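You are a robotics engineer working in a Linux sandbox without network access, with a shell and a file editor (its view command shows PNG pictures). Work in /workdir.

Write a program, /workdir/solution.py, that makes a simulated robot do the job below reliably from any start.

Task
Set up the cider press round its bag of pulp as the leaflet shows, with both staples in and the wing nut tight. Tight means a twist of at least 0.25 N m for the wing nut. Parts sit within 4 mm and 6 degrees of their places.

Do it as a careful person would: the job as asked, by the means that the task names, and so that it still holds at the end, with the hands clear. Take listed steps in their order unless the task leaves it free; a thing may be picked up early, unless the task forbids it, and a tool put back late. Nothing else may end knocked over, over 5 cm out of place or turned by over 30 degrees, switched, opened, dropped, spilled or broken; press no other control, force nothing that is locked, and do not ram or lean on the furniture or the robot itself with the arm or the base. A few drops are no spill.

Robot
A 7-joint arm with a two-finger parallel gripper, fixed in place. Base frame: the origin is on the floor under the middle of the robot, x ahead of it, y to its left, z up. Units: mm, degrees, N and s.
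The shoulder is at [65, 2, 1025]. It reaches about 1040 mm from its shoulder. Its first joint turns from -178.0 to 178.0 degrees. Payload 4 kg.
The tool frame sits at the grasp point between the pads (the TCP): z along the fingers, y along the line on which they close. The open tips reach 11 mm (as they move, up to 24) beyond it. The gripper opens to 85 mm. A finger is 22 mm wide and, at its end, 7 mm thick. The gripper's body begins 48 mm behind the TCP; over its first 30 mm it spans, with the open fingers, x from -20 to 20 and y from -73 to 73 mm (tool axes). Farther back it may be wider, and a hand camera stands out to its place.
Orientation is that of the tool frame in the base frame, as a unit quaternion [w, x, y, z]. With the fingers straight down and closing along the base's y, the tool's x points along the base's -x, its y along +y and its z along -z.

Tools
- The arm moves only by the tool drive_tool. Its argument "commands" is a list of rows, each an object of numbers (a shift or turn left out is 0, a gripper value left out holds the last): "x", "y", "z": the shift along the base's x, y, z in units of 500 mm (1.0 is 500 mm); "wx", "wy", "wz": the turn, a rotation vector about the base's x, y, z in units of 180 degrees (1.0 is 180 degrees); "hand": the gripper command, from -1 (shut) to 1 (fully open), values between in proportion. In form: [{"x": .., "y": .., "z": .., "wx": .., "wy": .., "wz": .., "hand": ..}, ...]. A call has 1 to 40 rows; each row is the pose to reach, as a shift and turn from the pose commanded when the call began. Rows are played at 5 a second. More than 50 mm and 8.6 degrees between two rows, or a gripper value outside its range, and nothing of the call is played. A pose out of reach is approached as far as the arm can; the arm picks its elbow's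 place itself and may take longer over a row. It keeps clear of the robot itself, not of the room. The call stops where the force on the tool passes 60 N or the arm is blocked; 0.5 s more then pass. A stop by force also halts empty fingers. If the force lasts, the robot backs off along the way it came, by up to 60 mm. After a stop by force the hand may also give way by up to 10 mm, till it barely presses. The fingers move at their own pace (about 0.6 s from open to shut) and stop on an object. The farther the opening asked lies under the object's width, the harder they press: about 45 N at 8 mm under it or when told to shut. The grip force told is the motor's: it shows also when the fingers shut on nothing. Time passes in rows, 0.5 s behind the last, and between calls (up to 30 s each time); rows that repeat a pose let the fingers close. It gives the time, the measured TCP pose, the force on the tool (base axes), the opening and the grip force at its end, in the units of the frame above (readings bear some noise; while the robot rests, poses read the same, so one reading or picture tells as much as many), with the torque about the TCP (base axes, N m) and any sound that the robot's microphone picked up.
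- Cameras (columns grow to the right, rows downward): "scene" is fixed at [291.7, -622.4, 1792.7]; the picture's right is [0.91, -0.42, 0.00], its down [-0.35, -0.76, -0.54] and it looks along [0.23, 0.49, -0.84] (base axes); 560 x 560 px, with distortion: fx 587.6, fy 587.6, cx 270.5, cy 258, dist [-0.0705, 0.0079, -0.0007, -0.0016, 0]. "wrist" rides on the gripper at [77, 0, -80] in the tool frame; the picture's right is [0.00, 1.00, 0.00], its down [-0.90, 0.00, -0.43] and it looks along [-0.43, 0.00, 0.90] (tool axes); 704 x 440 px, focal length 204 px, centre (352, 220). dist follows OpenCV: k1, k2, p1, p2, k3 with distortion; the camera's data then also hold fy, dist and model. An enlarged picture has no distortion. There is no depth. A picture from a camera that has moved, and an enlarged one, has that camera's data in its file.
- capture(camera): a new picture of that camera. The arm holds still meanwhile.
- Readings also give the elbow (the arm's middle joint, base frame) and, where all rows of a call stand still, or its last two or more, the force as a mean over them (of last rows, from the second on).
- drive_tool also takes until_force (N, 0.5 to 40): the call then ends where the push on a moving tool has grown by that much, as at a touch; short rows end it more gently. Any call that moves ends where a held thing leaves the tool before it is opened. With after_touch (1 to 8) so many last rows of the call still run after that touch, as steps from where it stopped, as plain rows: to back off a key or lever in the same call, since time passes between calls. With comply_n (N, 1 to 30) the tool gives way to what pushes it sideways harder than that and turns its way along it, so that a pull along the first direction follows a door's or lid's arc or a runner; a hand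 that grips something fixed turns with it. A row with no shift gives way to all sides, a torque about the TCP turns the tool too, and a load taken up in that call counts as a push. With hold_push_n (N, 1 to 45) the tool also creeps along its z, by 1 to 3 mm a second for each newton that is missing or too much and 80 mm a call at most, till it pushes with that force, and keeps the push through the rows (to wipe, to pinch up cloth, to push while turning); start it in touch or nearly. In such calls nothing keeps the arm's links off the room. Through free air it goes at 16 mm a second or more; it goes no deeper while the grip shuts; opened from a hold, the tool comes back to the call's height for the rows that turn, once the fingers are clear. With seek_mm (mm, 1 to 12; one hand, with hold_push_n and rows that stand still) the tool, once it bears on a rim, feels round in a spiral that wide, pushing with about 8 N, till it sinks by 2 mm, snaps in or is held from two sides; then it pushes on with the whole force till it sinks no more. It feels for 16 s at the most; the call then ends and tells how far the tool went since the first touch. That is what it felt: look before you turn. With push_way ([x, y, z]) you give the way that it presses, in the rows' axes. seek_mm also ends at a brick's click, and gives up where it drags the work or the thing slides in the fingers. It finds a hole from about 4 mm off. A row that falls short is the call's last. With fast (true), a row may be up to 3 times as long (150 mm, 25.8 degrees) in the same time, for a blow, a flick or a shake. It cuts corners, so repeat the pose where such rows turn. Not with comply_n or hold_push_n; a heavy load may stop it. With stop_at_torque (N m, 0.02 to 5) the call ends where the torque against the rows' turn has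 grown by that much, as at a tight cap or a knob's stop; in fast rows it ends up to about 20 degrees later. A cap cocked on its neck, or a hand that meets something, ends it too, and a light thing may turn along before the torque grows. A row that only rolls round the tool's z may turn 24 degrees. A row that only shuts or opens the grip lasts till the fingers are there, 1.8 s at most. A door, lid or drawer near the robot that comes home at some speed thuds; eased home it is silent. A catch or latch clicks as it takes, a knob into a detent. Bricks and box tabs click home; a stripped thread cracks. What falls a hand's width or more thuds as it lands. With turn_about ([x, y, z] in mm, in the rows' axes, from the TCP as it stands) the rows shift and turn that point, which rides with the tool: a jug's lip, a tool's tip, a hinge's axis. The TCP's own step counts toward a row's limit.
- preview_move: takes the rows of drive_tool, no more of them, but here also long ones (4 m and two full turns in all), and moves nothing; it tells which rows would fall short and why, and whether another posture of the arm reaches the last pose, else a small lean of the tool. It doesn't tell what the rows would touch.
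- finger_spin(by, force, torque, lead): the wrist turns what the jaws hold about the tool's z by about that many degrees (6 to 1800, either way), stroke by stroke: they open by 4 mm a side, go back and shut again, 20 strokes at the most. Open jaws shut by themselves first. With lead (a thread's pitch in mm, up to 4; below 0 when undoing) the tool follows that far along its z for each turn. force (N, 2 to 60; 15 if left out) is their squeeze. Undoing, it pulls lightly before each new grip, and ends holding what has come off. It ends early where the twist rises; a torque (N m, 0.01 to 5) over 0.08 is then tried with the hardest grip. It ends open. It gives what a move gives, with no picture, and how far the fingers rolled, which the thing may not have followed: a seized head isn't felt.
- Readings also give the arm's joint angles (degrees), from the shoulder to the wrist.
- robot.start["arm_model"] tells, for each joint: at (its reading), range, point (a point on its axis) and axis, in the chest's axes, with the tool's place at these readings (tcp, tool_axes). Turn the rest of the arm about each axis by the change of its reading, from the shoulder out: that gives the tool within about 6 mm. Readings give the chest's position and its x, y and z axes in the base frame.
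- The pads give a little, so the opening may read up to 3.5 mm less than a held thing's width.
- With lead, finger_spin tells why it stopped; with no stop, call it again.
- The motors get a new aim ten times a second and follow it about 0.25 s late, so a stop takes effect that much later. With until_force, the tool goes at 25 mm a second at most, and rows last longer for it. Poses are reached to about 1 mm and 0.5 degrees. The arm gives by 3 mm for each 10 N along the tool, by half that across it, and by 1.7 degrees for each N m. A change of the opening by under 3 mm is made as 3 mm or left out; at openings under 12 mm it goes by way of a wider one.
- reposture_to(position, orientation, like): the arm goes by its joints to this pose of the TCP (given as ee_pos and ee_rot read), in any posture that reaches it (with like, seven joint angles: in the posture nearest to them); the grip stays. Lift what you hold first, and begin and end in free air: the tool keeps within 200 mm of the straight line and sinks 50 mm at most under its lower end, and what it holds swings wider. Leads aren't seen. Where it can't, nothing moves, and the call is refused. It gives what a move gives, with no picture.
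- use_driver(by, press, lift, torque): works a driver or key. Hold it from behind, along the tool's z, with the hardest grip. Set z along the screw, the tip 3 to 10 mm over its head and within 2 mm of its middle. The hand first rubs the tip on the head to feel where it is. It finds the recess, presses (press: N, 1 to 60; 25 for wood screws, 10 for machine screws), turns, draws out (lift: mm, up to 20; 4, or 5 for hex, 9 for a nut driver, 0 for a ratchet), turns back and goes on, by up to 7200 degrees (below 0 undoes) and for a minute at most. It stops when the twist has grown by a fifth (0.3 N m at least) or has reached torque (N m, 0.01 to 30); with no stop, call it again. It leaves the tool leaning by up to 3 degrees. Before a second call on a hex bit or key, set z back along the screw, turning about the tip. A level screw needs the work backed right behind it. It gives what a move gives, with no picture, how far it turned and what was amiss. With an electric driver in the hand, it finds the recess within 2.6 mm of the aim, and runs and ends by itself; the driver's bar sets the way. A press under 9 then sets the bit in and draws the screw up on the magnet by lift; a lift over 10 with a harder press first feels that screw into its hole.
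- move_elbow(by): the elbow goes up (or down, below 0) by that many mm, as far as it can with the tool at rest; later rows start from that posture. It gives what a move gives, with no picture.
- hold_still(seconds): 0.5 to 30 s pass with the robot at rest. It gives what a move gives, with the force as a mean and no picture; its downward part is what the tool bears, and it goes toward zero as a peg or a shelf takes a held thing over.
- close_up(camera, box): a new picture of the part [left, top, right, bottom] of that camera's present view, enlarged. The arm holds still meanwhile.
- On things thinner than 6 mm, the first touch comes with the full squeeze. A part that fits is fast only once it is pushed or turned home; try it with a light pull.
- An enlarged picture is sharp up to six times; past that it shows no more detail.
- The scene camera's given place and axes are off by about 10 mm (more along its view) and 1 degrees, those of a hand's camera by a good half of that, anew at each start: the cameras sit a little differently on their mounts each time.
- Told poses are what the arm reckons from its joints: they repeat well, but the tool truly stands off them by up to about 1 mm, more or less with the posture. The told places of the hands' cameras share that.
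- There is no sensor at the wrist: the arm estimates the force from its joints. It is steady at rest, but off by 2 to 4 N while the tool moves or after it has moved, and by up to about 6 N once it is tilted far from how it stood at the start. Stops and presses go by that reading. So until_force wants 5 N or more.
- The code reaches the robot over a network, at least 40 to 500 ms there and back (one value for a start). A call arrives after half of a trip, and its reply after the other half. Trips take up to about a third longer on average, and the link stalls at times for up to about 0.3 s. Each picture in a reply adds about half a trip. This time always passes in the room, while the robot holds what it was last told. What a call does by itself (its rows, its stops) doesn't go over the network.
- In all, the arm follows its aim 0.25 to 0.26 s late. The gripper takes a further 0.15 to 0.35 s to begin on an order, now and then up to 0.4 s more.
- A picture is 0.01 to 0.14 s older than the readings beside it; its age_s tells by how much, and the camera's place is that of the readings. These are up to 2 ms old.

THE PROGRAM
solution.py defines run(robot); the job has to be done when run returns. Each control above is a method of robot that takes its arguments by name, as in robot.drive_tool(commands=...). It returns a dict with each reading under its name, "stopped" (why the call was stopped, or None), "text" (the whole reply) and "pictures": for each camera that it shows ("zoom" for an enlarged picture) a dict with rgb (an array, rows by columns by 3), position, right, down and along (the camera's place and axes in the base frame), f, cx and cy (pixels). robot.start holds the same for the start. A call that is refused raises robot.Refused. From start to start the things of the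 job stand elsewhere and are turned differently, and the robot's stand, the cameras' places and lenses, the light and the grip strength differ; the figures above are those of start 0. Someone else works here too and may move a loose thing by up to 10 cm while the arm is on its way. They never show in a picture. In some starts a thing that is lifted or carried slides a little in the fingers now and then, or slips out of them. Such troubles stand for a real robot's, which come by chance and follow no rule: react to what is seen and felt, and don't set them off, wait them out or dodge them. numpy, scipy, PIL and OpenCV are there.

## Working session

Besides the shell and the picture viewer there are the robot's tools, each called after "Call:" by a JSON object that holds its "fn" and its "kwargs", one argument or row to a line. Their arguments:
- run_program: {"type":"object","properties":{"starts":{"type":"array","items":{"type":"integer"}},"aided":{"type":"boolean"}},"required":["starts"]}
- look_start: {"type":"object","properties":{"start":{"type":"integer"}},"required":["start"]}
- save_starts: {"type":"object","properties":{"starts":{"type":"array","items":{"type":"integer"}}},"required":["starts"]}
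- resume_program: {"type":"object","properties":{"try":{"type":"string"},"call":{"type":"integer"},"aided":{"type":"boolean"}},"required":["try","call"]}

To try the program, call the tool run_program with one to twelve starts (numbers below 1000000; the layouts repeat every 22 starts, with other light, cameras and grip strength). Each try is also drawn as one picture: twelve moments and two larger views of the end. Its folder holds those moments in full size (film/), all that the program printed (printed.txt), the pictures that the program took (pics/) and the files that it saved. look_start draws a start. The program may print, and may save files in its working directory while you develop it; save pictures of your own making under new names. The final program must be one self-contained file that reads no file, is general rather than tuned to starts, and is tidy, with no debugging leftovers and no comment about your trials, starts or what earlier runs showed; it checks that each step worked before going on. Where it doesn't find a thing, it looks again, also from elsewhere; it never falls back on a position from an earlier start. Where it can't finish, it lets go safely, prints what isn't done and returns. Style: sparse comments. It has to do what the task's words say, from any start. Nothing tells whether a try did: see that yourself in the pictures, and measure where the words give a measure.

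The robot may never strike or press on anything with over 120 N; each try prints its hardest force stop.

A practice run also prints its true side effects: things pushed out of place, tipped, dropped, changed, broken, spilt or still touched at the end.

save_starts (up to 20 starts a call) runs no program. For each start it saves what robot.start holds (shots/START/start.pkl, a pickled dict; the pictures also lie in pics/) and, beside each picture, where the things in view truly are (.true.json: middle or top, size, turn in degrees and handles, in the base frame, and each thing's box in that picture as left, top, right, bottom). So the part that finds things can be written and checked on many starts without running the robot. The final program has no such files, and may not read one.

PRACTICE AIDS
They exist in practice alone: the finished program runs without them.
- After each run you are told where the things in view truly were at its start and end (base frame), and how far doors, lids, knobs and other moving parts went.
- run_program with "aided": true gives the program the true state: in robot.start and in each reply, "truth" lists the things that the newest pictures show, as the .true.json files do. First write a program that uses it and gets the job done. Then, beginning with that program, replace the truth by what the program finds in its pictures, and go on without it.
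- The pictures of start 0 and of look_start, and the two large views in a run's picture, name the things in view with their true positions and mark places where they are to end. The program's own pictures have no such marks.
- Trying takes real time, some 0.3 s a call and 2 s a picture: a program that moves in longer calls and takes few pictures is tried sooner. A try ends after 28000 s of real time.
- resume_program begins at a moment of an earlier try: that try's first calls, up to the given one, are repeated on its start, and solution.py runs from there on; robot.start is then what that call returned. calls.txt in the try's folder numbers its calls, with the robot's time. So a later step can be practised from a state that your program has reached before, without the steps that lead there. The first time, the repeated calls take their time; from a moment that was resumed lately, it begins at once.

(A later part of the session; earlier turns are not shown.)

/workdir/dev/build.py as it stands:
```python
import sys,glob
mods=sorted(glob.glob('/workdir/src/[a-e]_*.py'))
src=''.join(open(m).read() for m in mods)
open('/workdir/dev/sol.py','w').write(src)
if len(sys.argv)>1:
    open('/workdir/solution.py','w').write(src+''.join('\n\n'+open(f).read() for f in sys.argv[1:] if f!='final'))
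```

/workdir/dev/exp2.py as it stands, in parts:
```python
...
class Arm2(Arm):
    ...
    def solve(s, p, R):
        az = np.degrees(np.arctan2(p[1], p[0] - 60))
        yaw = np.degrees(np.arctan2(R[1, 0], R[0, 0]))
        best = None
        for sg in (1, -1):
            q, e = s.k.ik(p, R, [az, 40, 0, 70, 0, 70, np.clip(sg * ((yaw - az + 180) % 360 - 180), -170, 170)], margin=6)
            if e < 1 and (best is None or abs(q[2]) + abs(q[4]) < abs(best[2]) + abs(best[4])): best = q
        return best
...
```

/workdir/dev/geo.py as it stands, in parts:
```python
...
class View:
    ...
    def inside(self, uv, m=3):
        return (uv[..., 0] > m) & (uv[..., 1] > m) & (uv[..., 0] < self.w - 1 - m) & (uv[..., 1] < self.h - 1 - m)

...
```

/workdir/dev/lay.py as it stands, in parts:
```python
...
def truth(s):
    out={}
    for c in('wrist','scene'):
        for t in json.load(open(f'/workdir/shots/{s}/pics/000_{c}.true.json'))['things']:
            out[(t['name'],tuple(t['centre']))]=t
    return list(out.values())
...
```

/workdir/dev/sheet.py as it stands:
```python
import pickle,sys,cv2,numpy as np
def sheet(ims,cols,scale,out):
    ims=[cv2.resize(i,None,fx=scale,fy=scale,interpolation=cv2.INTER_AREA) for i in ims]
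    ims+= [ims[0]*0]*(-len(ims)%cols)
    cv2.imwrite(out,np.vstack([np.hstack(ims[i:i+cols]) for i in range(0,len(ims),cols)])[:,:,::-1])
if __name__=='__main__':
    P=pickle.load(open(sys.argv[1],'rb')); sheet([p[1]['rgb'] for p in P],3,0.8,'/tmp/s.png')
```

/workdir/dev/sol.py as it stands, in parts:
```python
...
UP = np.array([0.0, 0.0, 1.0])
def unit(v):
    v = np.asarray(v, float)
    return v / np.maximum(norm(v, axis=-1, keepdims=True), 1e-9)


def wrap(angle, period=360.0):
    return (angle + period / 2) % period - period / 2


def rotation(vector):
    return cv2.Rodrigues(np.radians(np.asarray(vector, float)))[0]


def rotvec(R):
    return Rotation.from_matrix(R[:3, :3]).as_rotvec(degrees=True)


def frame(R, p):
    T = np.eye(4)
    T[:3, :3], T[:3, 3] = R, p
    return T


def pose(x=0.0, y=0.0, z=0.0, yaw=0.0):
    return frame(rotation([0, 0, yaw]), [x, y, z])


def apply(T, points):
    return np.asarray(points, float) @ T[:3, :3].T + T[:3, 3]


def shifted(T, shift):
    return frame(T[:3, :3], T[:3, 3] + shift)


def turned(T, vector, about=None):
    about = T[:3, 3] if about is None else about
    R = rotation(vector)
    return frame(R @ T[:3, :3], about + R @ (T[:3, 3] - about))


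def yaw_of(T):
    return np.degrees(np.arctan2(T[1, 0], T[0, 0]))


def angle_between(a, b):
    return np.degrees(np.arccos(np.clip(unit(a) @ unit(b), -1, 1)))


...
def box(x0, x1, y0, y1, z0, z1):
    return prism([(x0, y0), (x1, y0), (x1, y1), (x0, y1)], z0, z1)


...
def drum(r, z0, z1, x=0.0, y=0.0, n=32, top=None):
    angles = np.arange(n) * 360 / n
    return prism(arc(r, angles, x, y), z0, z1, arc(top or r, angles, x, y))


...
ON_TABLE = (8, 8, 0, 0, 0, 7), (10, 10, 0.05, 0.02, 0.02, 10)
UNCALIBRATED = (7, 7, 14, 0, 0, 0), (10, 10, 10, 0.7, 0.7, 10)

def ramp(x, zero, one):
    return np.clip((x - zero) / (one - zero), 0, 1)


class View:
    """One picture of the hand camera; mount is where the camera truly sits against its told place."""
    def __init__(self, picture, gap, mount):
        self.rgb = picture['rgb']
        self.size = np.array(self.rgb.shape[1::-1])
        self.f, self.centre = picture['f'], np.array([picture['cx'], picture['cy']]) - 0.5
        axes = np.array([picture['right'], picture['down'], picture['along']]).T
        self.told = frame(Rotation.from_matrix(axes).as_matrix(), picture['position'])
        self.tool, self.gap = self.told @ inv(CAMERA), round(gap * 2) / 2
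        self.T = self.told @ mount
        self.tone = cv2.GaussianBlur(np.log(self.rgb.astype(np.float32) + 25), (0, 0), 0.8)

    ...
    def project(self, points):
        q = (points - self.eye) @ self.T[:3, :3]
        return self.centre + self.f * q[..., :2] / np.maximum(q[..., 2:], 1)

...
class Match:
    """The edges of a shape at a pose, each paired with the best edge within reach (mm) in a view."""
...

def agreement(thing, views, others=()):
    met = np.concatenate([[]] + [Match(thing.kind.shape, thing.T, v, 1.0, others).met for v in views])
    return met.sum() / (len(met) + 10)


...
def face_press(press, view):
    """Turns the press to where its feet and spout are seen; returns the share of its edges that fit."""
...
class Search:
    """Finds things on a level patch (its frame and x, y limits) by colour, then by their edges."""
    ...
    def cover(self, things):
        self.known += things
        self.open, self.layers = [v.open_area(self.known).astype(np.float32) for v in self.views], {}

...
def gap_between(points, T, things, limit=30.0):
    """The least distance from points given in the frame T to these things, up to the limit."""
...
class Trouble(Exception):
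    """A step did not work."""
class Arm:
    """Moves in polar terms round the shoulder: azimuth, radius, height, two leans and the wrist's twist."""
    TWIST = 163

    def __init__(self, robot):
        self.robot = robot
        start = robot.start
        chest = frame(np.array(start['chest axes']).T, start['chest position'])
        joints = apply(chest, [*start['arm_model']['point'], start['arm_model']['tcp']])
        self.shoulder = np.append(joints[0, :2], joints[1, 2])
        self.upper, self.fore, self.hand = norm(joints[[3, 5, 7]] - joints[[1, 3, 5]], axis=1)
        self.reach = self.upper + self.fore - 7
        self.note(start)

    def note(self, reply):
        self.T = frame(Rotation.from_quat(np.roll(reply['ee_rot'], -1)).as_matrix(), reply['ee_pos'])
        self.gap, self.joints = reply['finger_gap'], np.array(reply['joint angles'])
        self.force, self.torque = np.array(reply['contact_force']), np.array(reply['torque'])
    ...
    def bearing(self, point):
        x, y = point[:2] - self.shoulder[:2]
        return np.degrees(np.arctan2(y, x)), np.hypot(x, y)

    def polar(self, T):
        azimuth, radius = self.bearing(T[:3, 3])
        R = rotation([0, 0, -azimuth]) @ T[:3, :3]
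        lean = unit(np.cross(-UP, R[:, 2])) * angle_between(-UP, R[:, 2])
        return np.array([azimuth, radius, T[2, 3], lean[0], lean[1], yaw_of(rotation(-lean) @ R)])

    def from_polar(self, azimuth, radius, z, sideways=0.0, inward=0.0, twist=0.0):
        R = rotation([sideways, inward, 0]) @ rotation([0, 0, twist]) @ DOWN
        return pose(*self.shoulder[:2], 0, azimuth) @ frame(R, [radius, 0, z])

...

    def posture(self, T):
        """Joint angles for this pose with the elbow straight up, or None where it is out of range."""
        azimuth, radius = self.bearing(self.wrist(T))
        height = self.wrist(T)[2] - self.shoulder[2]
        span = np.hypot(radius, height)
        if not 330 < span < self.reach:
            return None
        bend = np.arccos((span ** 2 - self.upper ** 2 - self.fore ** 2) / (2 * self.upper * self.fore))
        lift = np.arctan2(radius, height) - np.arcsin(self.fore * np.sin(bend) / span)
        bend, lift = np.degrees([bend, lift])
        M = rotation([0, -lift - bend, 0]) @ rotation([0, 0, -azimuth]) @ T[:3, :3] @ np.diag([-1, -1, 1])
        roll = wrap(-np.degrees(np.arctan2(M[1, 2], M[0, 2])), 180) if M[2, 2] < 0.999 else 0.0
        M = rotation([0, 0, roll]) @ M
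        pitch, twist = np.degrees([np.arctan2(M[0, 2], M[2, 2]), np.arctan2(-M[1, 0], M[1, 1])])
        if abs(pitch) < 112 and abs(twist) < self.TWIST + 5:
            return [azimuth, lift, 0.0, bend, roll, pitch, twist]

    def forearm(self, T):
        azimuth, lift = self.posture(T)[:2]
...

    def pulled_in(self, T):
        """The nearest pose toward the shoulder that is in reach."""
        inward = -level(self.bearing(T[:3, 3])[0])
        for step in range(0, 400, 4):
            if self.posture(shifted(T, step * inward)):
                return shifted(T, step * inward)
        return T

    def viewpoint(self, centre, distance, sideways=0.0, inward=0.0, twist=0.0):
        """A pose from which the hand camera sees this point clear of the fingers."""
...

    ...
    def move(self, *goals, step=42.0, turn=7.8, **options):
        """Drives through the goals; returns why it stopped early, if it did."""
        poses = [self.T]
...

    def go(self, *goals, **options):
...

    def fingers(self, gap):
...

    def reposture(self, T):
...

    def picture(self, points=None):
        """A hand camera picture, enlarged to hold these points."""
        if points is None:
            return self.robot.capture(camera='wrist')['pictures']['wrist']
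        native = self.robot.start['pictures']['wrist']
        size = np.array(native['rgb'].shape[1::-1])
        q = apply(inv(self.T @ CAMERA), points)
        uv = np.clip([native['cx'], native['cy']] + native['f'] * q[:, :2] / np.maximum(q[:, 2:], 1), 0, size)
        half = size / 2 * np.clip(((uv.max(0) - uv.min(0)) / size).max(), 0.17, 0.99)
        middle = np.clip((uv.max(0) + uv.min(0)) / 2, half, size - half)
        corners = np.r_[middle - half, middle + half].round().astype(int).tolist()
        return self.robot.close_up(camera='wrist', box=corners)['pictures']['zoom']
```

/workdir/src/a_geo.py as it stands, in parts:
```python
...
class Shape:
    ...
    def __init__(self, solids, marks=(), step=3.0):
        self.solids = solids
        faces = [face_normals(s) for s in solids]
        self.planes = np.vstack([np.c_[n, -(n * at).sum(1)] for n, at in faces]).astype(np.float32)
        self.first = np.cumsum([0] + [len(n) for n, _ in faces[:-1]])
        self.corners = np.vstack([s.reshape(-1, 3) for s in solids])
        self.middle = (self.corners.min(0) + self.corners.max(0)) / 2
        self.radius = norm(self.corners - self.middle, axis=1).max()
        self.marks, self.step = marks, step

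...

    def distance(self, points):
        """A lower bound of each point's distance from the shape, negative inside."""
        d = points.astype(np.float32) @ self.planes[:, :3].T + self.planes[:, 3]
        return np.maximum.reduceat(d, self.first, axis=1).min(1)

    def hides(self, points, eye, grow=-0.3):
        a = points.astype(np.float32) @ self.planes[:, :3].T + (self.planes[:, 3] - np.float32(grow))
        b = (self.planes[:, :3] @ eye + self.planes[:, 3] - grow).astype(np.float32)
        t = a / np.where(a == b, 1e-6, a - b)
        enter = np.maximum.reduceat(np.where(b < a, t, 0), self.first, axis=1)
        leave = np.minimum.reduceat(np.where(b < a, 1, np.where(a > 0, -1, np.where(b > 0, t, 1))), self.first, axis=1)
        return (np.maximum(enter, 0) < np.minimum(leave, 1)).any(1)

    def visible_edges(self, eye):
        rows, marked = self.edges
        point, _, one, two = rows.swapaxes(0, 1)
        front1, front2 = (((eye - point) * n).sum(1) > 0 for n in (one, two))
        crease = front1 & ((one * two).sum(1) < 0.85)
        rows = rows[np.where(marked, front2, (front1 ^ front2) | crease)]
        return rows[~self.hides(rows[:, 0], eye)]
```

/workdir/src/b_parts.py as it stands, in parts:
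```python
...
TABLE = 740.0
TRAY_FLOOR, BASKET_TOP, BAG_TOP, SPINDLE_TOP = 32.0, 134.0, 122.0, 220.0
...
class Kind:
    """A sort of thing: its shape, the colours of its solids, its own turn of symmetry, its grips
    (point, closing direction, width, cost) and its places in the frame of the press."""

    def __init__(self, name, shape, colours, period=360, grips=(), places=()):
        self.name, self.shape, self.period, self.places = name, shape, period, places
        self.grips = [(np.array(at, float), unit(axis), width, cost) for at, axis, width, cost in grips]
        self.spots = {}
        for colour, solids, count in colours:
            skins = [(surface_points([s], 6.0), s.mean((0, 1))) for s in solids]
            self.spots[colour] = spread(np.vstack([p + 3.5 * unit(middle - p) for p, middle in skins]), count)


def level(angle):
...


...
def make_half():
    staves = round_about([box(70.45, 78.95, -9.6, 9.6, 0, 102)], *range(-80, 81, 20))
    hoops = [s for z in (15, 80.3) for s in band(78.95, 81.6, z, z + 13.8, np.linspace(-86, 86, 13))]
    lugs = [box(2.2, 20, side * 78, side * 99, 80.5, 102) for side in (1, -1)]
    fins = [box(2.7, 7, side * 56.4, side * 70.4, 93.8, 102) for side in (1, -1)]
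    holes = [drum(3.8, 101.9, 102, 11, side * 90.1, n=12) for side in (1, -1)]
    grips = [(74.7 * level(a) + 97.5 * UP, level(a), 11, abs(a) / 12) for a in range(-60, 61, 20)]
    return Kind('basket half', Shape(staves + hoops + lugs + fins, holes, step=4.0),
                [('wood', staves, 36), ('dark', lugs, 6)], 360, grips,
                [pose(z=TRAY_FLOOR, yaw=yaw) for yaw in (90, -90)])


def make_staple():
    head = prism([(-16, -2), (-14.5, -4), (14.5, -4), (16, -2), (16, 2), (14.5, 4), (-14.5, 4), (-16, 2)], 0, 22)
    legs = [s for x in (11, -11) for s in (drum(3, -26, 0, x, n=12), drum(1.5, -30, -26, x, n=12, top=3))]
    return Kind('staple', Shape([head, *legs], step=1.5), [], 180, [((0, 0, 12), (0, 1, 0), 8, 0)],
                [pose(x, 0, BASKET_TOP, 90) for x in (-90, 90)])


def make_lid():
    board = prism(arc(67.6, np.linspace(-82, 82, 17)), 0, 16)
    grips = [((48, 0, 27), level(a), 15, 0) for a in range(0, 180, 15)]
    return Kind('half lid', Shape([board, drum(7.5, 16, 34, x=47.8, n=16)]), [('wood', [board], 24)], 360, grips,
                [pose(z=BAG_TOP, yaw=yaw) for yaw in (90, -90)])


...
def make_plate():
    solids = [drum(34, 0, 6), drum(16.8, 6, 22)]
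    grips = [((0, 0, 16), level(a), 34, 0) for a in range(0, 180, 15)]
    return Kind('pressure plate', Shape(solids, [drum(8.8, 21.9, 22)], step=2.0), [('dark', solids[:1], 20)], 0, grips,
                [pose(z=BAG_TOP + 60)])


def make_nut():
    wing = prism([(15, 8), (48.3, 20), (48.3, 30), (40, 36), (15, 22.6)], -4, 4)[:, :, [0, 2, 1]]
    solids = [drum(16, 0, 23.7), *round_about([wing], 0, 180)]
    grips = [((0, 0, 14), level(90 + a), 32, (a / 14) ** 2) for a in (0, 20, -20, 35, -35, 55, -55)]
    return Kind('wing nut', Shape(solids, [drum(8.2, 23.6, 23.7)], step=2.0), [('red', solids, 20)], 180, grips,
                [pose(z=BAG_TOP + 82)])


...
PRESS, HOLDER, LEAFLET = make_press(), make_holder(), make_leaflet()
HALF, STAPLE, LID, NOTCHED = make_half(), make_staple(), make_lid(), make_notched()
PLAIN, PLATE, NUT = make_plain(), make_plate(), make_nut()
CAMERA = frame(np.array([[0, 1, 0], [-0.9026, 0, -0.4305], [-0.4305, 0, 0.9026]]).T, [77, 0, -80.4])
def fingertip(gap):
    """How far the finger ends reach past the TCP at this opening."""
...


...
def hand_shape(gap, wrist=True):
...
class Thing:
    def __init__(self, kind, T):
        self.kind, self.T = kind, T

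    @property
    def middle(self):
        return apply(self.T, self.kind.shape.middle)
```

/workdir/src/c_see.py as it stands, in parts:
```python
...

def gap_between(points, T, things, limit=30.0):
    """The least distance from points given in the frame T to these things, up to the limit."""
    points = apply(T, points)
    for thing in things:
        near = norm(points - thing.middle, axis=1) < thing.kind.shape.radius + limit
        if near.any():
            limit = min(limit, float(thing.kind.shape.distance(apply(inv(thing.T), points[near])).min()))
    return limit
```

```bash
cd /workdir; python3 - <<'E'
s=open('src/d_arm.py').read()
s=s.replace('''        self.note(start)

    def note(self, reply):
        self.T = frame(Rotation.from_quat(np.roll(reply['ee_rot'], -1)).as_matrix(), reply['ee_pos'])
''','''        self.bias = np.zeros(3)
        self.note(start)

    def note(self, reply):
        self.T = frame(Rotation.from_quat(np.roll(reply['ee_rot'], -1)).as_matrix(), reply['ee_pos'] + self.bias)
''')
s=s.replace('''    def pulled_in(self, T):
        """The nearest pose toward the shoulder that is in reach."""
        inward = -level(self.bearing(T[:3, 3])[0])
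        for step in range(0, 400, 4):
            if self.posture(shifted(T, step * inward)):
                return shifted(T, step * inward)
        return T
''','''    def pulled_in(self, T, limit=np.inf):
        """The nearest pose toward the shoulder that is in reach and within this radius."""
        azimuth, radius = self.bearing(T[:3, 3])
        for step in np.arange(max(0, radius - limit), 400, 4):
            if self.posture(shifted(T, -step * level(azimuth)), 180):
                return shifted(T, -step * level(azimuth))
        return T
''')
s=s.replace("    TWIST = 163\n","").replace("def posture(self, T):","def posture(self, T, most_twist=165):").replace("abs(twist) < self.TWIST + 5","abs(twist) <= most_twist")
s=s.replace('''twist."""

    def __init__''','''twist."""

    def __init__''')
old=s[s.index("    def picture(self"):]
s=s.replace(old,'''    def look(self, mount, points=None):
        """A view of the hand camera, enlarged to hold these points."""
        if points is None:
            picture = self.robot.capture(camera='wrist')['pictures']['wrist']
        else:
            native = self.robot.start['pictures']['wrist']
            size = np.array(native['rgb'].shape[1::-1])
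            q = apply(inv(self.T @ CAMERA @ mount), points)
            uv = np.clip([native['cx'], native['cy']] + native['f'] * q[:, :2] / np.maximum(q[:, 2:], 1), 0, size)
            half = size / 2 * np.clip(((uv.max(0) - uv.min(0)) / size).max(), 0.17, 0.99)
            middle = np.clip((uv.max(0) + uv.min(0)) / 2, half, size - half)
            corners = np.r_[middle - half, middle + half].round().astype(int).tolist()
            picture = self.robot.close_up(camera='wrist', box=corners)['pictures']['zoom']
        view = View(picture, self.gap, mount)
        self.bias += 0.3 * (view.tool - self.T)[:3, 3]
        self.T = view.tool
        return view
''')
open('src/d_arm.py','w').write(s)

s=open('src/b_parts.py').read()
s=s.replace('''    (point, closing direction, width, cost) and its places in the frame of the press."""

    def __init__(self, name, shape, colours, period=360, grips=(), places=()):
        self.name, self.shape, self.period, self.places = name, shape, period, places
''','''    (point, closing direction, width, cost) and its places in the frame of the press. It comes down
    aside (along its own x) and is lined up at the entry height over its place."""

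    def __init__(self, name, shape, colours, period=360, grips=(), places=(), entry=15, aside=0):
        self.name, self.shape, self.period, self.places = name, shape, period, places
        self.entry, self.aside = entry, aside
''')
s=s.replace("[pose(z=TRAY_FLOOR, yaw=yaw) for yaw in (90, -90)])","[pose(z=TRAY_FLOOR, yaw=yaw) for yaw in (90, -90)], aside=3)")
s=s.replace("for x in (-90, 90)])","for x in (-90, 90)], entry=38)")
s=s.replace("[pose(z=BAG_TOP, yaw=yaw) for yaw in (90, -90)])","[pose(0, side * 0.6, BAG_TOP, side * 90) for side in (1, -1)], entry=20, aside=8)")
s=s.replace("[pose(z=BAG_TOP + 60)])","[pose(z=BAG_TOP + 60)], entry=50)")
s=s.replace("[pose(z=BAG_TOP + 82)])","[pose(z=BAG_TOP + 82)], entry=28)")
s=s.replace('''    def __init__(self, kind, T):
        self.kind, self.T = kind, T
''','''    def __init__(self, kind, T):
        self.kind, self.T, self.place = kind, T, None

    def bounds(self, margin):
        low, high = self.kind.shape.corners.min(0) - margin, self.kind.shape.corners.max(0) + margin
        return apply(self.T, list(itertools.product(*zip(low, high))))
''')
open('src/b_parts.py','w').write(s)

s=open('src/c_see.py').read()
s=s.replace('''def ramp(''','''IN_HAND = (5, 0, 5, 0, 8, 0), (4, 0.6, 4, 2, 8, 2)
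ON_PRESS = (4, 4, 0, 0, 0, 5), (4, 4, 2, 2, 2, 5)


def ramp(''').replace("10)\n\n\nIN_HAND","10)\nIN_HAND")
s=s.replace('''def agreement(''','''def drift(things, view, others):
    """How far these things, taken as one, appear shifted from where they are known to be."""
    shift = np.zeros(3)
    for reach in (2, 1.5, 1):
        H, g = np.eye(3), -shift
        for thing in things:
            m = Match(thing.kind.shape, shifted(thing.T, shift), view, reach, [t for t in others if t is not thing])
            H, g = H + m.way.T @ (m.way * m.weight[:, None]), g + m.way.T @ (m.weight * m.miss)
        shift = shift + np.linalg.solve(H, g)
    return shift


def agreement(''')
open('src/c_see.py','w').write(s)
E
cat > src/e_job.py <<'E'


# ---------------------------------------------------------------- choosing a grip

class Grip:
    """The tool's pose in a thing's frame, with the width held and the opening to come with."""

    def __init__(self, T, width, cost):
        self.T, self.width, self.cost, self.opening = T, width, cost, width + 18


def grips_of(thing):
    up = thing.T[2, :3]
    for at, axis, width, cost in thing.kind.grips:
        for y, tilt in itertools.product((axis, -axis), (0, 8, -8, 16, -16, 24, -24, 32, -32, 40, -40)):
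            z = rotation(tilt * y) @ -up
            lean = np.radians(abs(tilt))
            tip = at + up * (8.5 * np.sin(lean) + 7.5 * (np.cos(lean) - 1))
            T = frame(np.array([np.cross(y, z), y, z]).T, tip - (fingertip(width) - 7.5) * z)
            yield Grip(T, width, cost + abs(tilt) / 10)


def crowding(gap, wanted):
    return np.inf if gap < 1.0 else 3 * max(0, 1 - gap / wanted) ** 2


def room_for_hand(arm, T, opening, things, way):
    """The least gap between these things and the arm while the hand comes to this pose along the way."""
    skin = hand_shape(round(opening)).skin
    return min(gap_between(arm.forearm(T), np.eye(4), things, 80) - 50,
               *(gap_between(skin, shifted(T, back * way), things, 12) for back in (0, 20, 45, 80)))


def plan(arm, thing, goals, others):
    """The cheapest grip that takes the thing from where it is to one of the goals; returns both."""
    options = []
    for grip in grips_of(thing):
        T = thing.T @ grip.T
        if all(arm.posture(shifted(T, up * UP)) for up in (0, 120 if thing.kind is HALF else 50)):
            for goal, cost in goals:
                postures = [arm.posture(shifted(goal @ grip.T, up * UP)) for up in (0, 60)]
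                if all(postures):
                    twists = np.array([arm.posture(T)[6], postures[0][6]])
                    options.append((grip.cost + cost + 0.4 * ((twists / 165) ** 4).sum(), grip, goal))

    @functools.cache
    def taking(grip):
        T = thing.T @ grip.T
        costs = {}
        for side, cost in ((9, 0), (5, 0.5)):
            opening = grip.width + 2 * side
            costs[opening] = (cost + crowding(room_for_hand(arm, T, opening, others, -T[:3, 2]), 10)
                              + crowding(room_for_hand(arm, T, opening, [thing], -T[:3, 2]), 3))
            if costs[opening] < 0.5:
                break
        grip.opening = min(costs, key=costs.get)
        return costs[grip.opening]

    best = np.inf, None, None
    for count, (cost, grip, goal) in enumerate(sorted(options, key=lambda o: o[0])):
        if cost > best[0] or count > 60 and best[1]:
            break
        if cost + taking(grip) < best[0]:
            cost += taking(grip) + crowding(room_for_hand(arm, goal @ grip.T, grip.width + 7, others, UP), 7)
            best = min(best, (cost, grip, goal), key=lambda o: o[0])
    return best


def way_out(thing, others):
    """The level shift that the thing needs before it can rise clear of its neighbours."""
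    def room(shift, heights):
        return min(gap_between(thing.kind.shape.skin, shifted(thing.T, shift + up * UP), others, 8) for up in heights)

    options = [np.zeros(3)] + [far * level(angle) for far in (10, 22, 40) for angle in range(0, 360, 30)]
    least = min(room(options[0], [2]), 3) - 1
    for wanted in (3, 1):
        for shift in options:
            if room(shift, (10, 20, 35, 55)) > wanted and min(room(shift * part, [3]) for part in (0.5, 1)) > least:
                return shift
    return options[0]


# ---------------------------------------------------------------- the job

STEPS = HALF, HALF, STAPLE, STAPLE, LID, LID, NOTCHED, NOTCHED, PLAIN, PLAIN, PLATE, NUT
FOUND = 0.42


class Job:
    def __init__(self, robot):
        self.robot, self.arm = robot, Arm(robot)
        self.mount, self.press = np.eye(4), None
        self.fixtures, self.parts = [], []
        self.held = self.grip = None

    def look(self, points=None):
        return self.arm.look(self.mount, points)

    def others(self, *but):
        return [t for t in [self.press, *self.fixtures, *self.parts] if t not in but]

    def placed(self, kind=None):
        return [t for t in self.parts if t.place is not None and kind in (None, t.kind)]

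    # ---- finding things

    def find_press(self):
        arm, scene = self.arm, self.robot.start['pictures']['scene']
        eye, along = np.array(scene['position']), np.array(scene['along'])
        ahead = arm.bearing(eye + along * (TABLE - eye[2]) / along[2])[0]
        for azimuth in np.clip(ahead + np.array([0, 45, -45, 90, -90, 135, -135]), -160, 160):
            arm.reposture(arm.from_polar(azimuth, 500, TABLE + 380, 0, -15))
            search = Search([self.look()], pose(*arm.shoulder[:2], TABLE, azimuth), (280, 760, -330, 330), [])
            score, self.press = search.best(PRESS, freedom=UNCALIBRATED)
            if score > 0.15 and self.calibrate():
                return
        raise Trouble('the press was not found')

    def calibrate(self):
        arm, press, views, seen = self.arm, self.press, [], {}
        for sideways, twist in ((20, 100), (-20, -100), (0, 0)):
            arm.go(arm.viewpoint(press.T[:3, 3] + 60 * UP, 340, sideways, 0, twist))
            views.append(view := self.look(apply(press.T, [*drum(150, 0, 40).reshape(-1, 3), 235 * UP])))
            own = Search([view], press.T, (-30, 30, -30, 30), []).best(PRESS, tries=3, freedom=UNCALIBRATED)[1]
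            if own is None:
                return False
            face_press(own, view)
            seen[view] = inv(view.T) @ own.T
            if twist > 0:
                views.append(self.look(apply(arm.T, box(-14, 14, -58, 58, -30, 16).reshape(-1, 3))))
        press.T = pose(*own.T[:3, 3], yaw_of(own.T))
        self.mount = calibrate(press, views, self.mount, (10, 8, 6, 4, 3), seen)
        self.mount = calibrate(press, views, self.mount, (2, 1.5, 1))
        return min(agreement(press, [view]) for view in seen) > 0.45

    def survey(self):
        arm, views = self.arm, []
        azimuth, radius = arm.bearing(self.press.T[:3, 3])
        for turn, out, lean in ((36, -10, -6), (0, -30, -6), (-36, -10, -6),
                                (-38, 220, -24), (-12, 220, -24), (12, 220, -24), (38, 220, -24)):
            spot = pose(*arm.shoulder[:2], self.press.T[2, 3], azimuth + turn) @ pose(radius + out)
            self.travel(arm.viewpoint(spot[:3, 3], 440, 0, lean))
            views.append(self.look(apply(spot, [[-200, 0, 0], [200, 0, 0], [0, 290, 0], [0, -290, 0]])))
        search = Search(views, pose(*arm.shoulder[:2], self.press.T[2, 3], azimuth), (150, 950, -720, 720), self.others())
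        for kind in (HALF, HALF, LEAFLET, LID, LID, NOTCHED, NOTCHED, PLAIN, PLAIN, PLATE, NUT):
            score, thing = search.best(kind)
            if score > FOUND:
                (self.fixtures if kind is LEAFLET else self.parts).append(thing)
                search.cover([thing])
        for side in (1, -1):
            score, holder = Search(views, self.press.T @ pose(-118, side * 180), (-40, 40, -40, 40), self.others()).best(HOLDER)
            if score > FOUND:
                self.fixtures.append(holder)
                self.parts.append(Thing(STAPLE, holder.T @ pose(z=36)))

    # ---- moving

    def aloft(self, T):
        """This pose, raised and drawn in so that the hand and its load pass over everything."""
        points = hand_shape(40).corners
        if self.held:
            points = np.vstack([points, apply(inv(self.grip.T), self.held.kind.shape.corners)])
        rise = self.press.T[2, 3] + SPINDLE_TOP + 28 - apply(T, points)[:, 2].min()
        return self.arm.pulled_in(shifted(T, max(0, rise) * UP), self.arm.bearing(self.press.T[:3, 3])[1] + 110)

    def travel(self, goal, **options):
        self.arm.go(self.aloft(self.arm.T), self.aloft(goal), goal, **options)

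    def ease(self, *goals, force=8, step=5):
        """A slow move that ends at a touch; tells whether it did."""
        stopped = self.arm.move(*goals, step=step, turn=3, until_force=force)
        self.check_hold()
        return bool(stopped)

    def check_hold(self):
        if self.held and self.arm.gap < 0.5 * self.grip.width:
            raise Trouble(f'the {self.held.kind.name} left the fingers')

    # ---- taking and setting down

    def goals(self, kind):
        taken = [t.place for t in self.placed(kind)]
        turns = range(0, 360, 30 if kind in (PLATE, NUT) else kind.period)
        return [(self.press.T @ place @ pose(yaw=turn), 0) for k, place in enumerate(kind.places) if k not in taken
                for turn in turns]

    def take(self, thing, grip):
        arm = self.arm
        T = thing.T @ grip.T
        self.travel(arm.pulled_in(shifted(T, -95 * T[:3, 2])), gap=grip.opening)
        for back in (25, 0):
            view = self.look(thing.bounds(30 if back else 12))
            seen = Thing(thing.kind, thing.T)
            if fit(seen, [view], self.others(thing), ON_TABLE) < FOUND:
                raise Trouble(f'the {thing.kind.name} is not where it was')
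            thing.T = seen.T
            T = thing.T @ grip.T
            if back:
                arm.go(shifted(T, -45 * T[:3, 2]))
            if self.ease(T, force=10):
                raise Trouble(f'the fingers met something by the {thing.kind.name}')
        if abs(arm.fingers(0) - grip.width + 1.5) > 4.5:
            raise Trouble(f'the fingers did not close on the {thing.kind.name}')
        self.held, self.grip = thing, grip
        shift = way_out(thing, self.others(thing)) if thing.kind is not STAPLE else np.zeros(3)
        T = shifted(arm.T, shift)
        if shift.any():
            self.ease(shifted(arm.T, 3 * UP), shifted(T, 3 * UP), force=15)
        arm.go(arm.pulled_in(shifted(T, (120 if thing.kind is HALF else 50) * UP)), step=15)

    def inspect_hold(self, points):
        """Measures how the thing sits in the fingers; returns the view."""
        thing = self.held
        thing.T = self.arm.T @ inv(self.grip.T)
        view = self.look(np.vstack([thing.bounds(12), points]))
        thing.T = view.tool @ inv(self.grip.T)
        if fit(thing, [view], (), IN_HAND, view.tool[:3, :3]) < 0.35:
            raise Trouble(f'the {thing.kind.name} is not seen in the fingers')
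        self.grip.T = inv(thing.T) @ view.tool
        return view

    def staple_goal(self, goal):
        holes = np.array([apply(half.T, [11, y, 102]) for half in self.placed(HALF) for y in (-90.1, 90.1)])
        one, two = holes[np.argsort(norm(holes - goal[:3, 3], axis=1))[:2]]
        across = np.degrees(np.arctan2(*(one - two)[1::-1]))
        return pose(*(one + two) / 2, yaw_of(goal) + wrap(across - yaw_of(goal), 180))

    def set_down(self, goal):
        arm, thing, kind = self.arm, self.held, self.held.kind
        aside = kind.aside * goal[:3, 0]
        self.travel(self.aloft(shifted(goal @ self.grip.T, aside)))
        self.inspect_hold(np.zeros((0, 3)))
        if kind is STAPLE:
            goal = self.staple_goal(goal)
        entry = shifted(goal @ self.grip.T, aside + kind.entry * UP)
        arm.go(self.aloft(entry), step=15)
        if self.ease(entry):
            raise Trouble(f'the {kind.name} met something on its way down')
        view = self.inspect_hold(apply(goal, [[-70, -70, 0], [70, 70, 0], [70, -70, 0], [-70, 70, 0]]))
        shift = drift([self.press, *self.placed(HALF)], view, self.others())
        T = shifted(goal, shift) @ self.grip.T
        if kind is NUT:
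            return self.ease(shifted(T, kind.entry * UP), T, force=6, step=2)
        self.ease(shifted(T, kind.entry * UP), shifted(T, -4 * UP), force=7, step=2.5)
        if arm.T[2, 3] > T[2, 3] + 2.5:
            raise Trouble(f'the {kind.name} did not go down into its place')
        thing.T = shifted(arm.T @ inv(self.grip.T), -shift)
        self.release()
        view = self.look(np.vstack([thing.bounds(30)]))
        shift = drift([self.press, *self.placed(HALF)], view, self.others())
        thing.T = shifted(thing.T, shift)
        fit(thing, [view], self.others(thing), ON_PRESS)
        thing.T = shifted(thing.T, -shift)
        thing.place = int(np.argmin([norm((self.press.T @ place - goal)[:3] @ [*kind.shape.middle, 1]) for place in kind.places]))

    def release(self):
        arm = self.arm
        arm.fingers(max(self.grip.width + 7, 15))
        self.held = None
        arm.go(shifted(arm.T, 25 * UP), step=8)
        arm.go(arm.pulled_in(shifted(arm.T, 60 * UP)))

    def screw_nut(self):
        arm = self.arm
        for stroke in range(12):
            twist = arm.polar(arm.T)[5]
            by = twist + 90 if twist > -60 else 30
            print('stroke', twist, by, arm.T[:3, 3])
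            stopped = arm.move(turned(arm.T, -by / 2 * UP), turned(arm.T, -by * UP), hold_push_n=6, stop_at_torque=0.4)
            if stopped:
                break
            T = arm.T
            arm.fingers(50)
            back = shifted(T, 42 * UP)
            arm.go(back, turned(back, 90 * UP), turned(back, 180 * UP), turn=20 if 0 else 7.8)
            self.ease(turned(T, 180 * UP))
            arm.fingers(0)
        self.release()

    def fit_part(self, kind):
        options = [(*plan(self.arm, t, self.goals(kind), self.others(t)), t)
                   for t in self.parts if t.kind is kind and t.place is None]
        cost, grip, goal, thing = min(options, key=lambda o: o[0])
        if grip is None:
            raise Trouble('no grip')
        self.take(thing, grip)
        self.set_down(goal)
        if kind is NUT:
            self.screw_nut()


def run(robot):
    job = Job(robot)
    try:
        job.find_press()
        job.survey()
        for kind in STEPS:
            job.fit_part(kind)
    except Trouble as why:
        print('Not done:', why)
E
cat > dev/hook.py <<'E'
import pickle as _pk, time as _tm, traceback as _tb, sys as _sys
np.set_printoptions(suppress=True, precision=1, linewidth=200)
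_LOG = []; _JOB = []; _TRUTH = []
_KN = {'basket half': HALF, 'locking staple': STAPLE, 'half lid': LID, 'notched block': NOTCHED, 'plain block': PLAIN, 'pressure plate': PLATE, 'wing nut': NUT}
def _who():
    return '/'.join(f.name for f in _tb.extract_stack()[:-2] if f.name in Job.__dict__ and f.name not in ('look', '_w'))[-40:]
def _state():
    j = _JOB[0]
    return [(t.kind.name, t.T.copy()) for t in j.others() if t is not None]
class _Robot:
    def __init__(s, r): s._r = r; s.start = r.start; s.Refused = r.Refused; s.n = 0
    def __getattr__(s, name):
        def call(**kw):
            if _LOG and _LOG[-1][3] is None: _LOG[-1][3] = _state(); _LOG[-1][2] = _JOB[0].mount
            rep = getattr(s._r, name)(**kw); s.n += 1
            if rep.get('pictures'):
                pic = dict(list(rep['pictures'].values())[0])
                _LOG.append([pic, _JOB[0].arm.gap, None, None, f'{s.n} {_who()}', rep.get('truth')])
                print(f'#{s.n} pic{len(_LOG) - 1} {_who()}')
            else:
                extra = {k: v for k, v in kw.items() if k not in ('commands', 'position', 'orientation', 'like')}
                lines = [l for l in rep['text'].split('\n') if not any(l.startswith(k) for k in ('time', 'ee_', 'contact_f', 'torque', 'finger_gap', 'gripper_f', 'joint a', 'elbow', 'chest', 'truth'))]
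                print(f"#{s.n} t{rep['time']:.0f} {_who()} n{len(kw.get('commands', []))} {extra or ''} p{np.array(rep['ee_pos'])} F{np.array(rep['contact_force'])} M{rep['torque']} gap {rep['finger_gap']} gf {rep['gripper_force']} q{np.array(rep['joint angles']).round().astype(int)} STOP={rep['stopped']} {' '.join(lines)[:400]}")
            return rep
        return call
_fit0 = fit
def fit(thing, views, others=(), freedom=ON_TABLE, axes=np.eye(3)):
    T0 = thing.T; m0 = thing.middle; q = _fit0(thing, views, others, freedom, axes)
    if _sys._getframe(1).f_code.co_name not in ('best', 'face_press'):
        print(f'   fit {thing.kind.name} {q:.2f} moved {(thing.middle - m0) @ axes} {rotvec(thing.T @ inv(T0)) @ axes} at {thing.middle} yaw {yaw_of(thing.T):.1f} tilt {angle_between(thing.T[:3, 2], UP):.1f}')
    return q
_drift0 = drift
def drift(*a):
    d = _drift0(*a); print('   drift', d); return d
_plan0 = plan
def plan(arm, thing, *a):
    t = _tm.process_time(); r = _plan0(arm, thing, *a)
    print(f'   plan {thing.kind.name} {thing.middle} cost {r[0]:.2f}', r[1] and (r[1].T[:3, 3], r[1].opening, arm.polar(thing.T @ r[1].T), arm.polar(r[2] @ r[1].T)), f'{_tm.process_time() - t:.1f}s'); return r
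_best0 = Search.best
def _best(s, kind, *a, **k):
    r = _best0(s, kind, *a, **k); print(f'   search {kind.name} {r[0]:.2f}', r[1] and (r[1].middle, round(yaw_of(r[1].T), 1))); return r
Search.best = _best
_init0 = Job.__init__
def _init(s, robot):
    _JOB[:] = [s]; _init0(s, robot)
Job.__init__ = _init
_tinit = Trouble.__init__
def _ti(s, *a):
    print('!! TROUBLE', *a); _tinit(s, *a)
Trouble.__init__ = _ti
_run0 = run
def run(robot):
    _LOG.clear(); t = _tm.process_time()
    try:
        _run0(_Robot(robot))
    finally:
        if _LOG and _LOG[-1][3] is None: _LOG[-1][3] = _state(); _LOG[-1][2] = _JOB[0].mount
        _pk.dump(_LOG, open('log.pkl', 'wb'))
        j = _JOB[0]
        print('mount', j.mount[:3, 3], rotvec(j.mount), 'press', j.press and (j.press.T[:3, 3], yaw_of(j.press.T)), 'cpu', round(_tm.process_time() - t))
        print(' ' * 1500)
E
cat > dev/show.py <<'E'
from sol import *
from sheet import sheet
import pickle,sys,glob
KINDS={k.name:k for k in (PRESS,HOLDER,LEAFLET,HALF,STAPLE,LID,NOTCHED,PLAIN,PLATE,NUT)}
def load(run):
    return pickle.load(open(glob.glob(f'/workdir/runs/{run}*/log.pkl')[0],'rb'))
def entry(e):
    return View(e[0],e[1],e[2]),[Thing(KINDS[n],T) for n,T in e[3]]
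if __name__=='__main__':
    L=load(sys.argv[1]); ims=[]; raw='raw' in sys.argv; ks=[int(a) for a in sys.argv[2:] if a!='raw']
    for k in ks:
        v,things=entry(L[k]); im=v.rgb.copy()
        for t in [] if raw else things:
            m=Match(t.kind.shape,t.T,v,1.0,[o for o in things if o is not t])
            for uv,met in zip(v.project(m.points),m.met): cv2.circle(im,tuple(int(round(a)) for a in uv),1,(0,255,0) if met else (255,0,255),-1)
        cv2.putText(im,f'{k}: {L[k][4]}',(5,20),0,.6,(255,255,0),2); ims.append(im)
    sheet(ims,*((3,.7) if len(ks)>4 else (2,.9) if len(ks)>1 else (1,1.3)),'/tmp/s.png')
E
cd dev; python3 build.py hook.py; cat > t_plan.py <<'E'
from sol import *
from lay import truth,to_thing
import pickle,sys,time
np.set_printoptions(suppress=True,precision=0,linewidth=160)
class R: pass
def world(s):
    r=R(); r.start=pickle.load(open(f'../shots/{s}/start.pkl','rb')); j=Job(r)
    j.parts=[x for x in map(to_thing,truth(s)) if x]
    st=[t for t in j.parts if t.kind is STAPLE]
    m=(st[0].middle+st[1].middle)/2; d=unit(st[0].middle-st[1].middle); n=np.array([d[1],-d[0],0]); n*=np.sign(n[0]); c=m+118*n
    j.press=Thing(PRESS,pose(c[0],c[1],740,np.degrees(np.arctan2(n[1],n[0]))))
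    j.fixtures=[Thing(HOLDER,t.T@pose(z=-36)) for t in st]
    return j
if __name__=='__main__':
  for s in map(int,sys.argv[1:]):
    j=world(s); out=[]; t0=time.time()
    for kind in STEPS:
        opts=[(*plan(j.arm,t,j.goals(kind),j.others(t)),t) for t in j.parts if t.kind is kind and t.place is None]
        if not opts: out.append('missing'); continue
        cost,grip,goal,thing=min(opts,key=lambda o:o[0])
        if grip is None: out.append(kind.name[:5]+' NONE'); goal=j.goals(kind)[0][0]
        else: out.append(f'{kind.name[:5]} {cost:.1f}/{angle_between(grip.T[:3,2],-UP):.0f}'+(' OUT' if kind is not STAPLE and way_out(thing,j.others(thing)).any() else ''))
        thing.T=goal; thing.place=int(np.argmin([norm((j.press.T @ place - goal)[:3] @ [*kind.shape.middle, 1]) for place in kind.places]))
    print(s,' | '.join(out),round(time.time()-t0))
E
python3 t_plan.py $(seq 0 10) > /tmp/p1 & python3 t_plan.py $(seq 11 21) > /tmp/p2; wait; cat /tmp/p1 /tmp/p2
```

```text
Still running in the background as job /tmp/bash_jobs.1000/9cd570f2e11a (pid 2284).
```

```bash
cat /tmp/p1 /tmp/p2; top -bn1 | head -12
```

```text
top - 23:40:43 up  1:33,  0 users,  load average: 3.95, 3.51, 2.06
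Tasks: 84 total, 3 running, 81 sleep, 0 d-sleep, 0 stopped, 0 zombie
%Cpu(s):100.0 us,  0.0 sy,  0.0 ni,  0.0 id,  0.0 wa,  0.0 hi,  0.0 si,  0.0 st 
MiB Mem :   3984.7 total,   3580.7 free,    437.5 used,    180.5 buff/cache     
MiB Swap:      0.0 total,      0.0 free,      0.0 used.   3547.2 avail Mem 

  PID USER      PR  NI    VIRT    RES    SHR S  %CPU  %MEM     TIME+ COMMAND
 2295 agent     20   0  500832 116772  45304 R  99.2   2.9   9:46.83 python3.13
 2292 agent     20   0  499428 115636  45436 R  94.2   2.8   9:49.30 python3.13
    1 root      10 -10   65484  13312   9960 S   0.0   0.3   0:12.81 process_a+
    2 root      20   0       0      0      0 S   0.0   0.0   0:00.00 kthreadd
    3 root      20   0       0      0      0 S   0.0   0.0   0:00.00 pool_work+
```

```bash
kill -- -$(cat /tmp/bash_jobs.1000/9cd570f2e11a/pid); cd /workdir/dev; export OMP_NUM_THREADS=1 OPENBLAS_NUM_THREADS=1; timeout 300 python3 -m cProfile -s tottime t_plan.py 0 | head -25; python3 -c "
from sol import *
print(len(hand_shape(40).skin), len(PRESS.shape.planes), len(HALF.shape.planes), len(HALF.shape.skin))"
```

```text
0 baske NONE | baske NONE | stapl 1.2/0 | stapl 1.2/0 | half  0.0/0 | half  0.9/8 | notch 2.8/0 | notch 2.0/8 | plain 1.6/0 | plain 1.6/0 | press 2.4/24 | wing  1.6/16 30
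         3306331 function calls (3291086 primitive calls) in 30.491 seconds

   Ordered by: internal time

   ncalls  tottime  percall  cumtime  percall filename:lineno(function)
    10801   11.095    0.001   11.095    0.001 {method 'reduceat' of 'numpy.ufunc' objects}
   214172    8.097    0.000    8.097    0.000 {method 'reduce' of 'numpy.ufunc' objects}
    10801    3.640    0.000   15.554    0.001 sol.py:156(distance)
     9046    2.835    0.000   28.005    0.003 sol.py:643(gap_between)
    93395    1.098    0.000    8.332    0.000 _linalg.py:2623(norm)
   109715    0.776    0.000    0.797    0.000 sol.py:44(apply)
    19799    0.433    0.000    1.082    0.000 sol.py:701(posture)
    59921    0.347    0.000    0.347    0.000 {Rodrigues}
    10801    0.126    0.000    0.243    0.000 _linalg.py:557(inv)
    19799    0.112    0.000    0.112    0.000 sol.py:684(bearing)
     4685    0.077    0.000    0.134    0.000 function_base.py:26(linspace)
      752    0.071    0.000    0.071    0.000 {method 'read' of '_io.BufferedReader' objects}
    41396    0.069    0.000    0.069    0.000 sol.py:698(wrist)
    67/64    0.068    0.001    0.072    0.001 {built-in method _imp.create_dynamic}
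    59921    0.068    0.000    0.445    0.000 sol.py:26(rotation)
   281672    0.064    0.000    0.064    0.000 {built-in method numpy.asarray}
       17    0.062    0.004   29.855    1.756 sol.py:836(plan)
      117    0.060    0.001    0.060    0.001 {method 'argsort' of 'numpy.ndarray' objects}
    26270    0.056    0.000    0.077    0.000 _twodim_base_impl.py:176(eye)
6733 538 222 2953
```

```bash
cd /workdir; python3 - <<'E'
s=open('src/a_geo.py').read()
old=s[s.index("    def distance(self"):s.index("    def visible_edges")]
s=s.replace(old,'''    def distance(self, points):
        """A lower bound of each point's distance from the shape, negative inside."""
        d = self.planes[:, :3] @ points.astype(np.float32).T + self.planes[:, 3:]
        return np.min([d[faces].max(0) for faces in self.faces], axis=0)

    @functools.cached_property
    def field(self):
        """The distances on a coarse grid round the shape, and its first corner."""
        low, high = self.corners.min(0) - 90, self.corners.max(0) + 90
        grid = np.stack(np.meshgrid(*(np.arange(a, b, 8) for a, b in zip(low, high)), indexing='ij'), -1)
        return np.array([self.distance(sheet.reshape(-1, 3)) for sheet in grid]).reshape(grid.shape[:3]), low

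    def least_distance(self, points, limit):
        field, low = self.field
        cells = np.clip(((points - low) / 8 + 0.5).astype(int), 0, np.array(field.shape) - 1)
        rough = field[tuple(cells.T)]
        near = rough < min(limit + 7, rough.min() + 14)
        return min(limit, float(self.distance(points[near]).min())) if near.any() else limit

    def hides(self, points, eye, grow=-0.3):
        a = self.planes[:, :3] @ points.astype(np.float32).T + (self.planes[:, 3:] - np.float32(grow))
        b = (self.planes[:, :3] @ eye + self.planes[:, 3] - grow).astype(np.float32)[:, None]
        t = a / np.where(a == b, 1e-6, a - b)
        enter, leave = np.where(b < a, t, 0), np.where(b < a, 1, np.where(a > 0, -1, np.where(b > 0, t, 1)))
        return np.any([enter[faces].max(0, initial=0) < leave[faces].min(0, initial=1) for faces in self.faces], axis=0)

''')
s=s.replace('''        self.first = np.cumsum([0] + [len(n) for n, _ in faces[:-1]])
''','''        ends = np.cumsum([0] + [len(n) for n, _ in faces])
        self.faces = [slice(a, b) for a, b in zip(ends, ends[1:])]
''')
open('src/a_geo.py','w').write(s)
s=open('src/c_see.py').read()
old=s[s.index("def gap_between"):]
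s=s.replace(old,'''def gap_between(points, T, things, limit=30.0):
    """The least distance from points given in the frame T to these things, up to the limit."""
    points = apply(T, points)
    low, high = points.min(0), points.max(0)
    for thing in things:
        if norm(np.clip(thing.middle, low, high) - thing.middle) < thing.kind.shape.radius + limit:
            limit = thing.kind.shape.least_distance(apply(inv(thing.T), points), limit)
    return limit
''')
open('src/c_see.py','w').write(s)
s=open('src/b_parts.py').read()
s=s.replace("97.5 * UP","99 * UP")
open('src/b_parts.py','w').write(s)
E
cd dev; python3 build.py hook.py; export OMP_NUM_THREADS=1 OPENBLAS_NUM_THREADS=1; timeout 500 python3 -u t_plan.py $(seq 0 10) > /tmp/p1 & timeout 500 python3 -u t_plan.py $(seq 11 21) > /tmp/p2; wait; cat /tmp/p1 /tmp/p2
```

```text
0 baske 1.8/0 | baske 1.8/0 OUT | stapl 1.2/0 | stapl 1.2/0 | half  0.0/0 | half  0.9/8 | notch 2.8/0 | notch 2.0/8 | plain 1.6/0 | plain 1.6/0 | press 2.4/24 | wing  1.6/16 5
1 baske 1.8/0 | baske 2.0/0 | stapl 1.2/0 | stapl 1.2/0 | half  0.0/0 | half  0.8/8 | notch 2.1/8 | notch 2.0/8 | plain 1.6/0 | plain 1.7/0 | press 0.0/0 | wing  0.0/0 5
2 baske 2.8/8 | baske 3.0/8 | stapl 1.2/0 | stapl 1.2/0 | half  0.0/0 | half  0.0/0 | notch 2.8/0 | notch 2.0/8 | plain 1.7/0 | plain 4.8/32 | press 0.0/0 | wing  6.2/40 4
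3 baske 1.8/0 | baske 4.5/8 | stapl 1.2/0 | stapl 1.2/0 | half  0.0/0 | half  NONE | notch 2.8/0 | notch 2.0/8 | plain 1.7/0 | plain 1.7/0 | press 2.4/24 | wing  0.0/0 5
4 baske 1.8/0 | baske 2.1/0 | stapl 1.2/0 | stapl 1.2/0 | half  0.0/0 | half  0.0/0 | notch 2.0/8 | notch 2.0/8 | plain 1.6/0 | plain NONE | press 0.0/0 | wing  2.9/8 6
5 baske 1.8/0 OUT | baske 2.1/0 | stapl 1.2/0 | stapl 1.2/0 | half  0.0/0 | half  0.0/0 | notch 2.8/0 | notch 3.3/0 | plain 1.6/0 | plain 1.7/0 | press 0.8/8 | wing  NONE 5
6 baske 1.8/0 | baske 6.2/8 | stapl 1.2/0 | stapl 1.2/0 | half  0.0/0 | half  1.7/16 | notch 2.8/0 | notch 2.0/8 | plain 1.7/0 | plain 1.7/0 | press 1.6/16 | wing  0.0/0 6
7 baske 1.8/0 | baske 3.1/8 | stapl 1.2/0 | stapl 1.2/0 | half  0.0/0 | half  0.1/0 | notch 2.8/0 | notch 2.0/8 | plain 1.6/0 | plain 1.6/0 | press 0.0/0 | wing  0.0/0 5
8 baske 1.8/0 | baske 1.8/0 | stapl 1.2/0 | stapl 1.2/0 | half  0.0/0 | half  0.0/0 | notch 2.8/0 | notch 2.0/8 | plain 1.6/0 | plain 1.7/0 | press 0.0/0 | wing  0.0/0 5
9 baske 1.8/0 | baske 3.1/8 OUT | stapl 1.2/0 | stapl 1.2/0 | half  0.0/0 | half  0.0/0 | notch 2.0/8 | notch 2.0/8 | plain 1.7/0 | plain NONE | press 0.8/8 | wing  5.3/32 3
10 baske 1.8/0 OUT | baske NONE | stapl 1.2/0 | stapl 1.2/0 | half  0.0/0 | half  0.0/0 | notch 2.8/0 | notch 2.0/8 | plain 1.6/0 | plain 1.6/0 | press 0.0/0 | wing  0.0/0 5
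11 baske 1.8/0 | baske 1.8/0 | stapl 1.2/0 | stapl 1.2/0 | half  0.0/0 | half  0.0/0 OUT | notch 2.0/8 | notch 2.0/8 | plain 1.7/0 | plain 2.3/8 | press 0.0/0 | wing  0.0/0 5
12 baske 2.8/8 | baske NONE | stapl 1.2/0 | stapl 1.2/0 | half  0.0/0 | half  0.0/0 | notch 2.8/0 | notch 2.0/8 | plain 1.6/0 | plain 2.1/0 | press 0.0/0 | wing  0.8/8 5
13 baske 1.8/0 | baske 2.8/8 | stapl 1.2/0 | stapl 1.2/0 | half  0.0/0 | half  0.0/0 | notch 2.8/0 | notch 2.0/8 | plain 1.7/0 | plain 1.7/0 | press 0.8/8 | wing  4.1/40 5
14 baske 2.8/8 | baske NONE | stapl 1.2/0 | stapl 1.2/0 | half  0.0/0 | half  0.1/0 | notch 2.8/0 OUT | notch NONE | plain 1.6/0 | plain 1.6/0 | press 0.0/0 | wing  0.0/0 4
15 baske 1.8/0 | baske 4.5/8 | stapl 1.2/0 | stapl 1.2/0 | half  0.0/0 | half  0.3/0 OUT | notch 2.8/0 | notch 2.0/8 | plain 1.6/0 | plain 1.9/0 | press 0.0/0 | wing  0.8/8 5
16 baske 1.8/0 | baske 4.5/8 | stapl 1.2/0 | stapl 1.2/0 | half  0.0/0 | half  0.0/0 | notch 2.8/0 | notch 2.0/8 | plain 1.6/0 | plain 3.2/16 | press 0.8/8 | wing  0.1/0 5
17 baske 1.8/0 | baske 2.0/0 | stapl 1.2/0 | stapl 1.2/0 | half  0.0/0 | half  0.0/0 | notch 2.8/0 | notch 2.0/8 | plain 1.7/0 | plain 1.7/0 | press 1.6/16 | wing  0.0/0 5
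18 baske 1.8/0 | baske 2.0/0 | stapl 1.2/0 | stapl 1.2/0 | half  0.0/0 | half  0.9/8 | notch 2.8/0 | notch 2.0/8 | plain 1.6/0 | plain 1.7/0 | press 0.0/0 | wing  0.0/0 5
19 baske 1.8/0 | baske 1.8/0 | stapl 1.2/0 | stapl 1.2/0 | half  0.0/0 | half  0.0/0 | notch 2.8/0 | notch 2.0/8 | plain 1.7/0 | plain 2.9/8 | press 0.0/0 | wing  0.0/0 6
20 baske 1.8/0 | baske 1.8/0 | stapl 1.2/0 | stapl 1.2/0 | half  0.0/0 | half  0.0/0 | notch 2.8/0 | notch 2.0/8 | plain 1.7/0 | plain 1.7/0 OUT | press 0.0/0 | wing  9.6/32 5
21 baske 1.8/0 | baske 2.0/0 | stapl 1.2/0 | stapl 1.2/0 | half  0.0/0 | half  0.1/0 OUT | notch 2.8/0 | notch 2.0/8 | plain 1.6/0 | plain 1.7/0 | press 0.0/0 | wing  0.0/0 6
```

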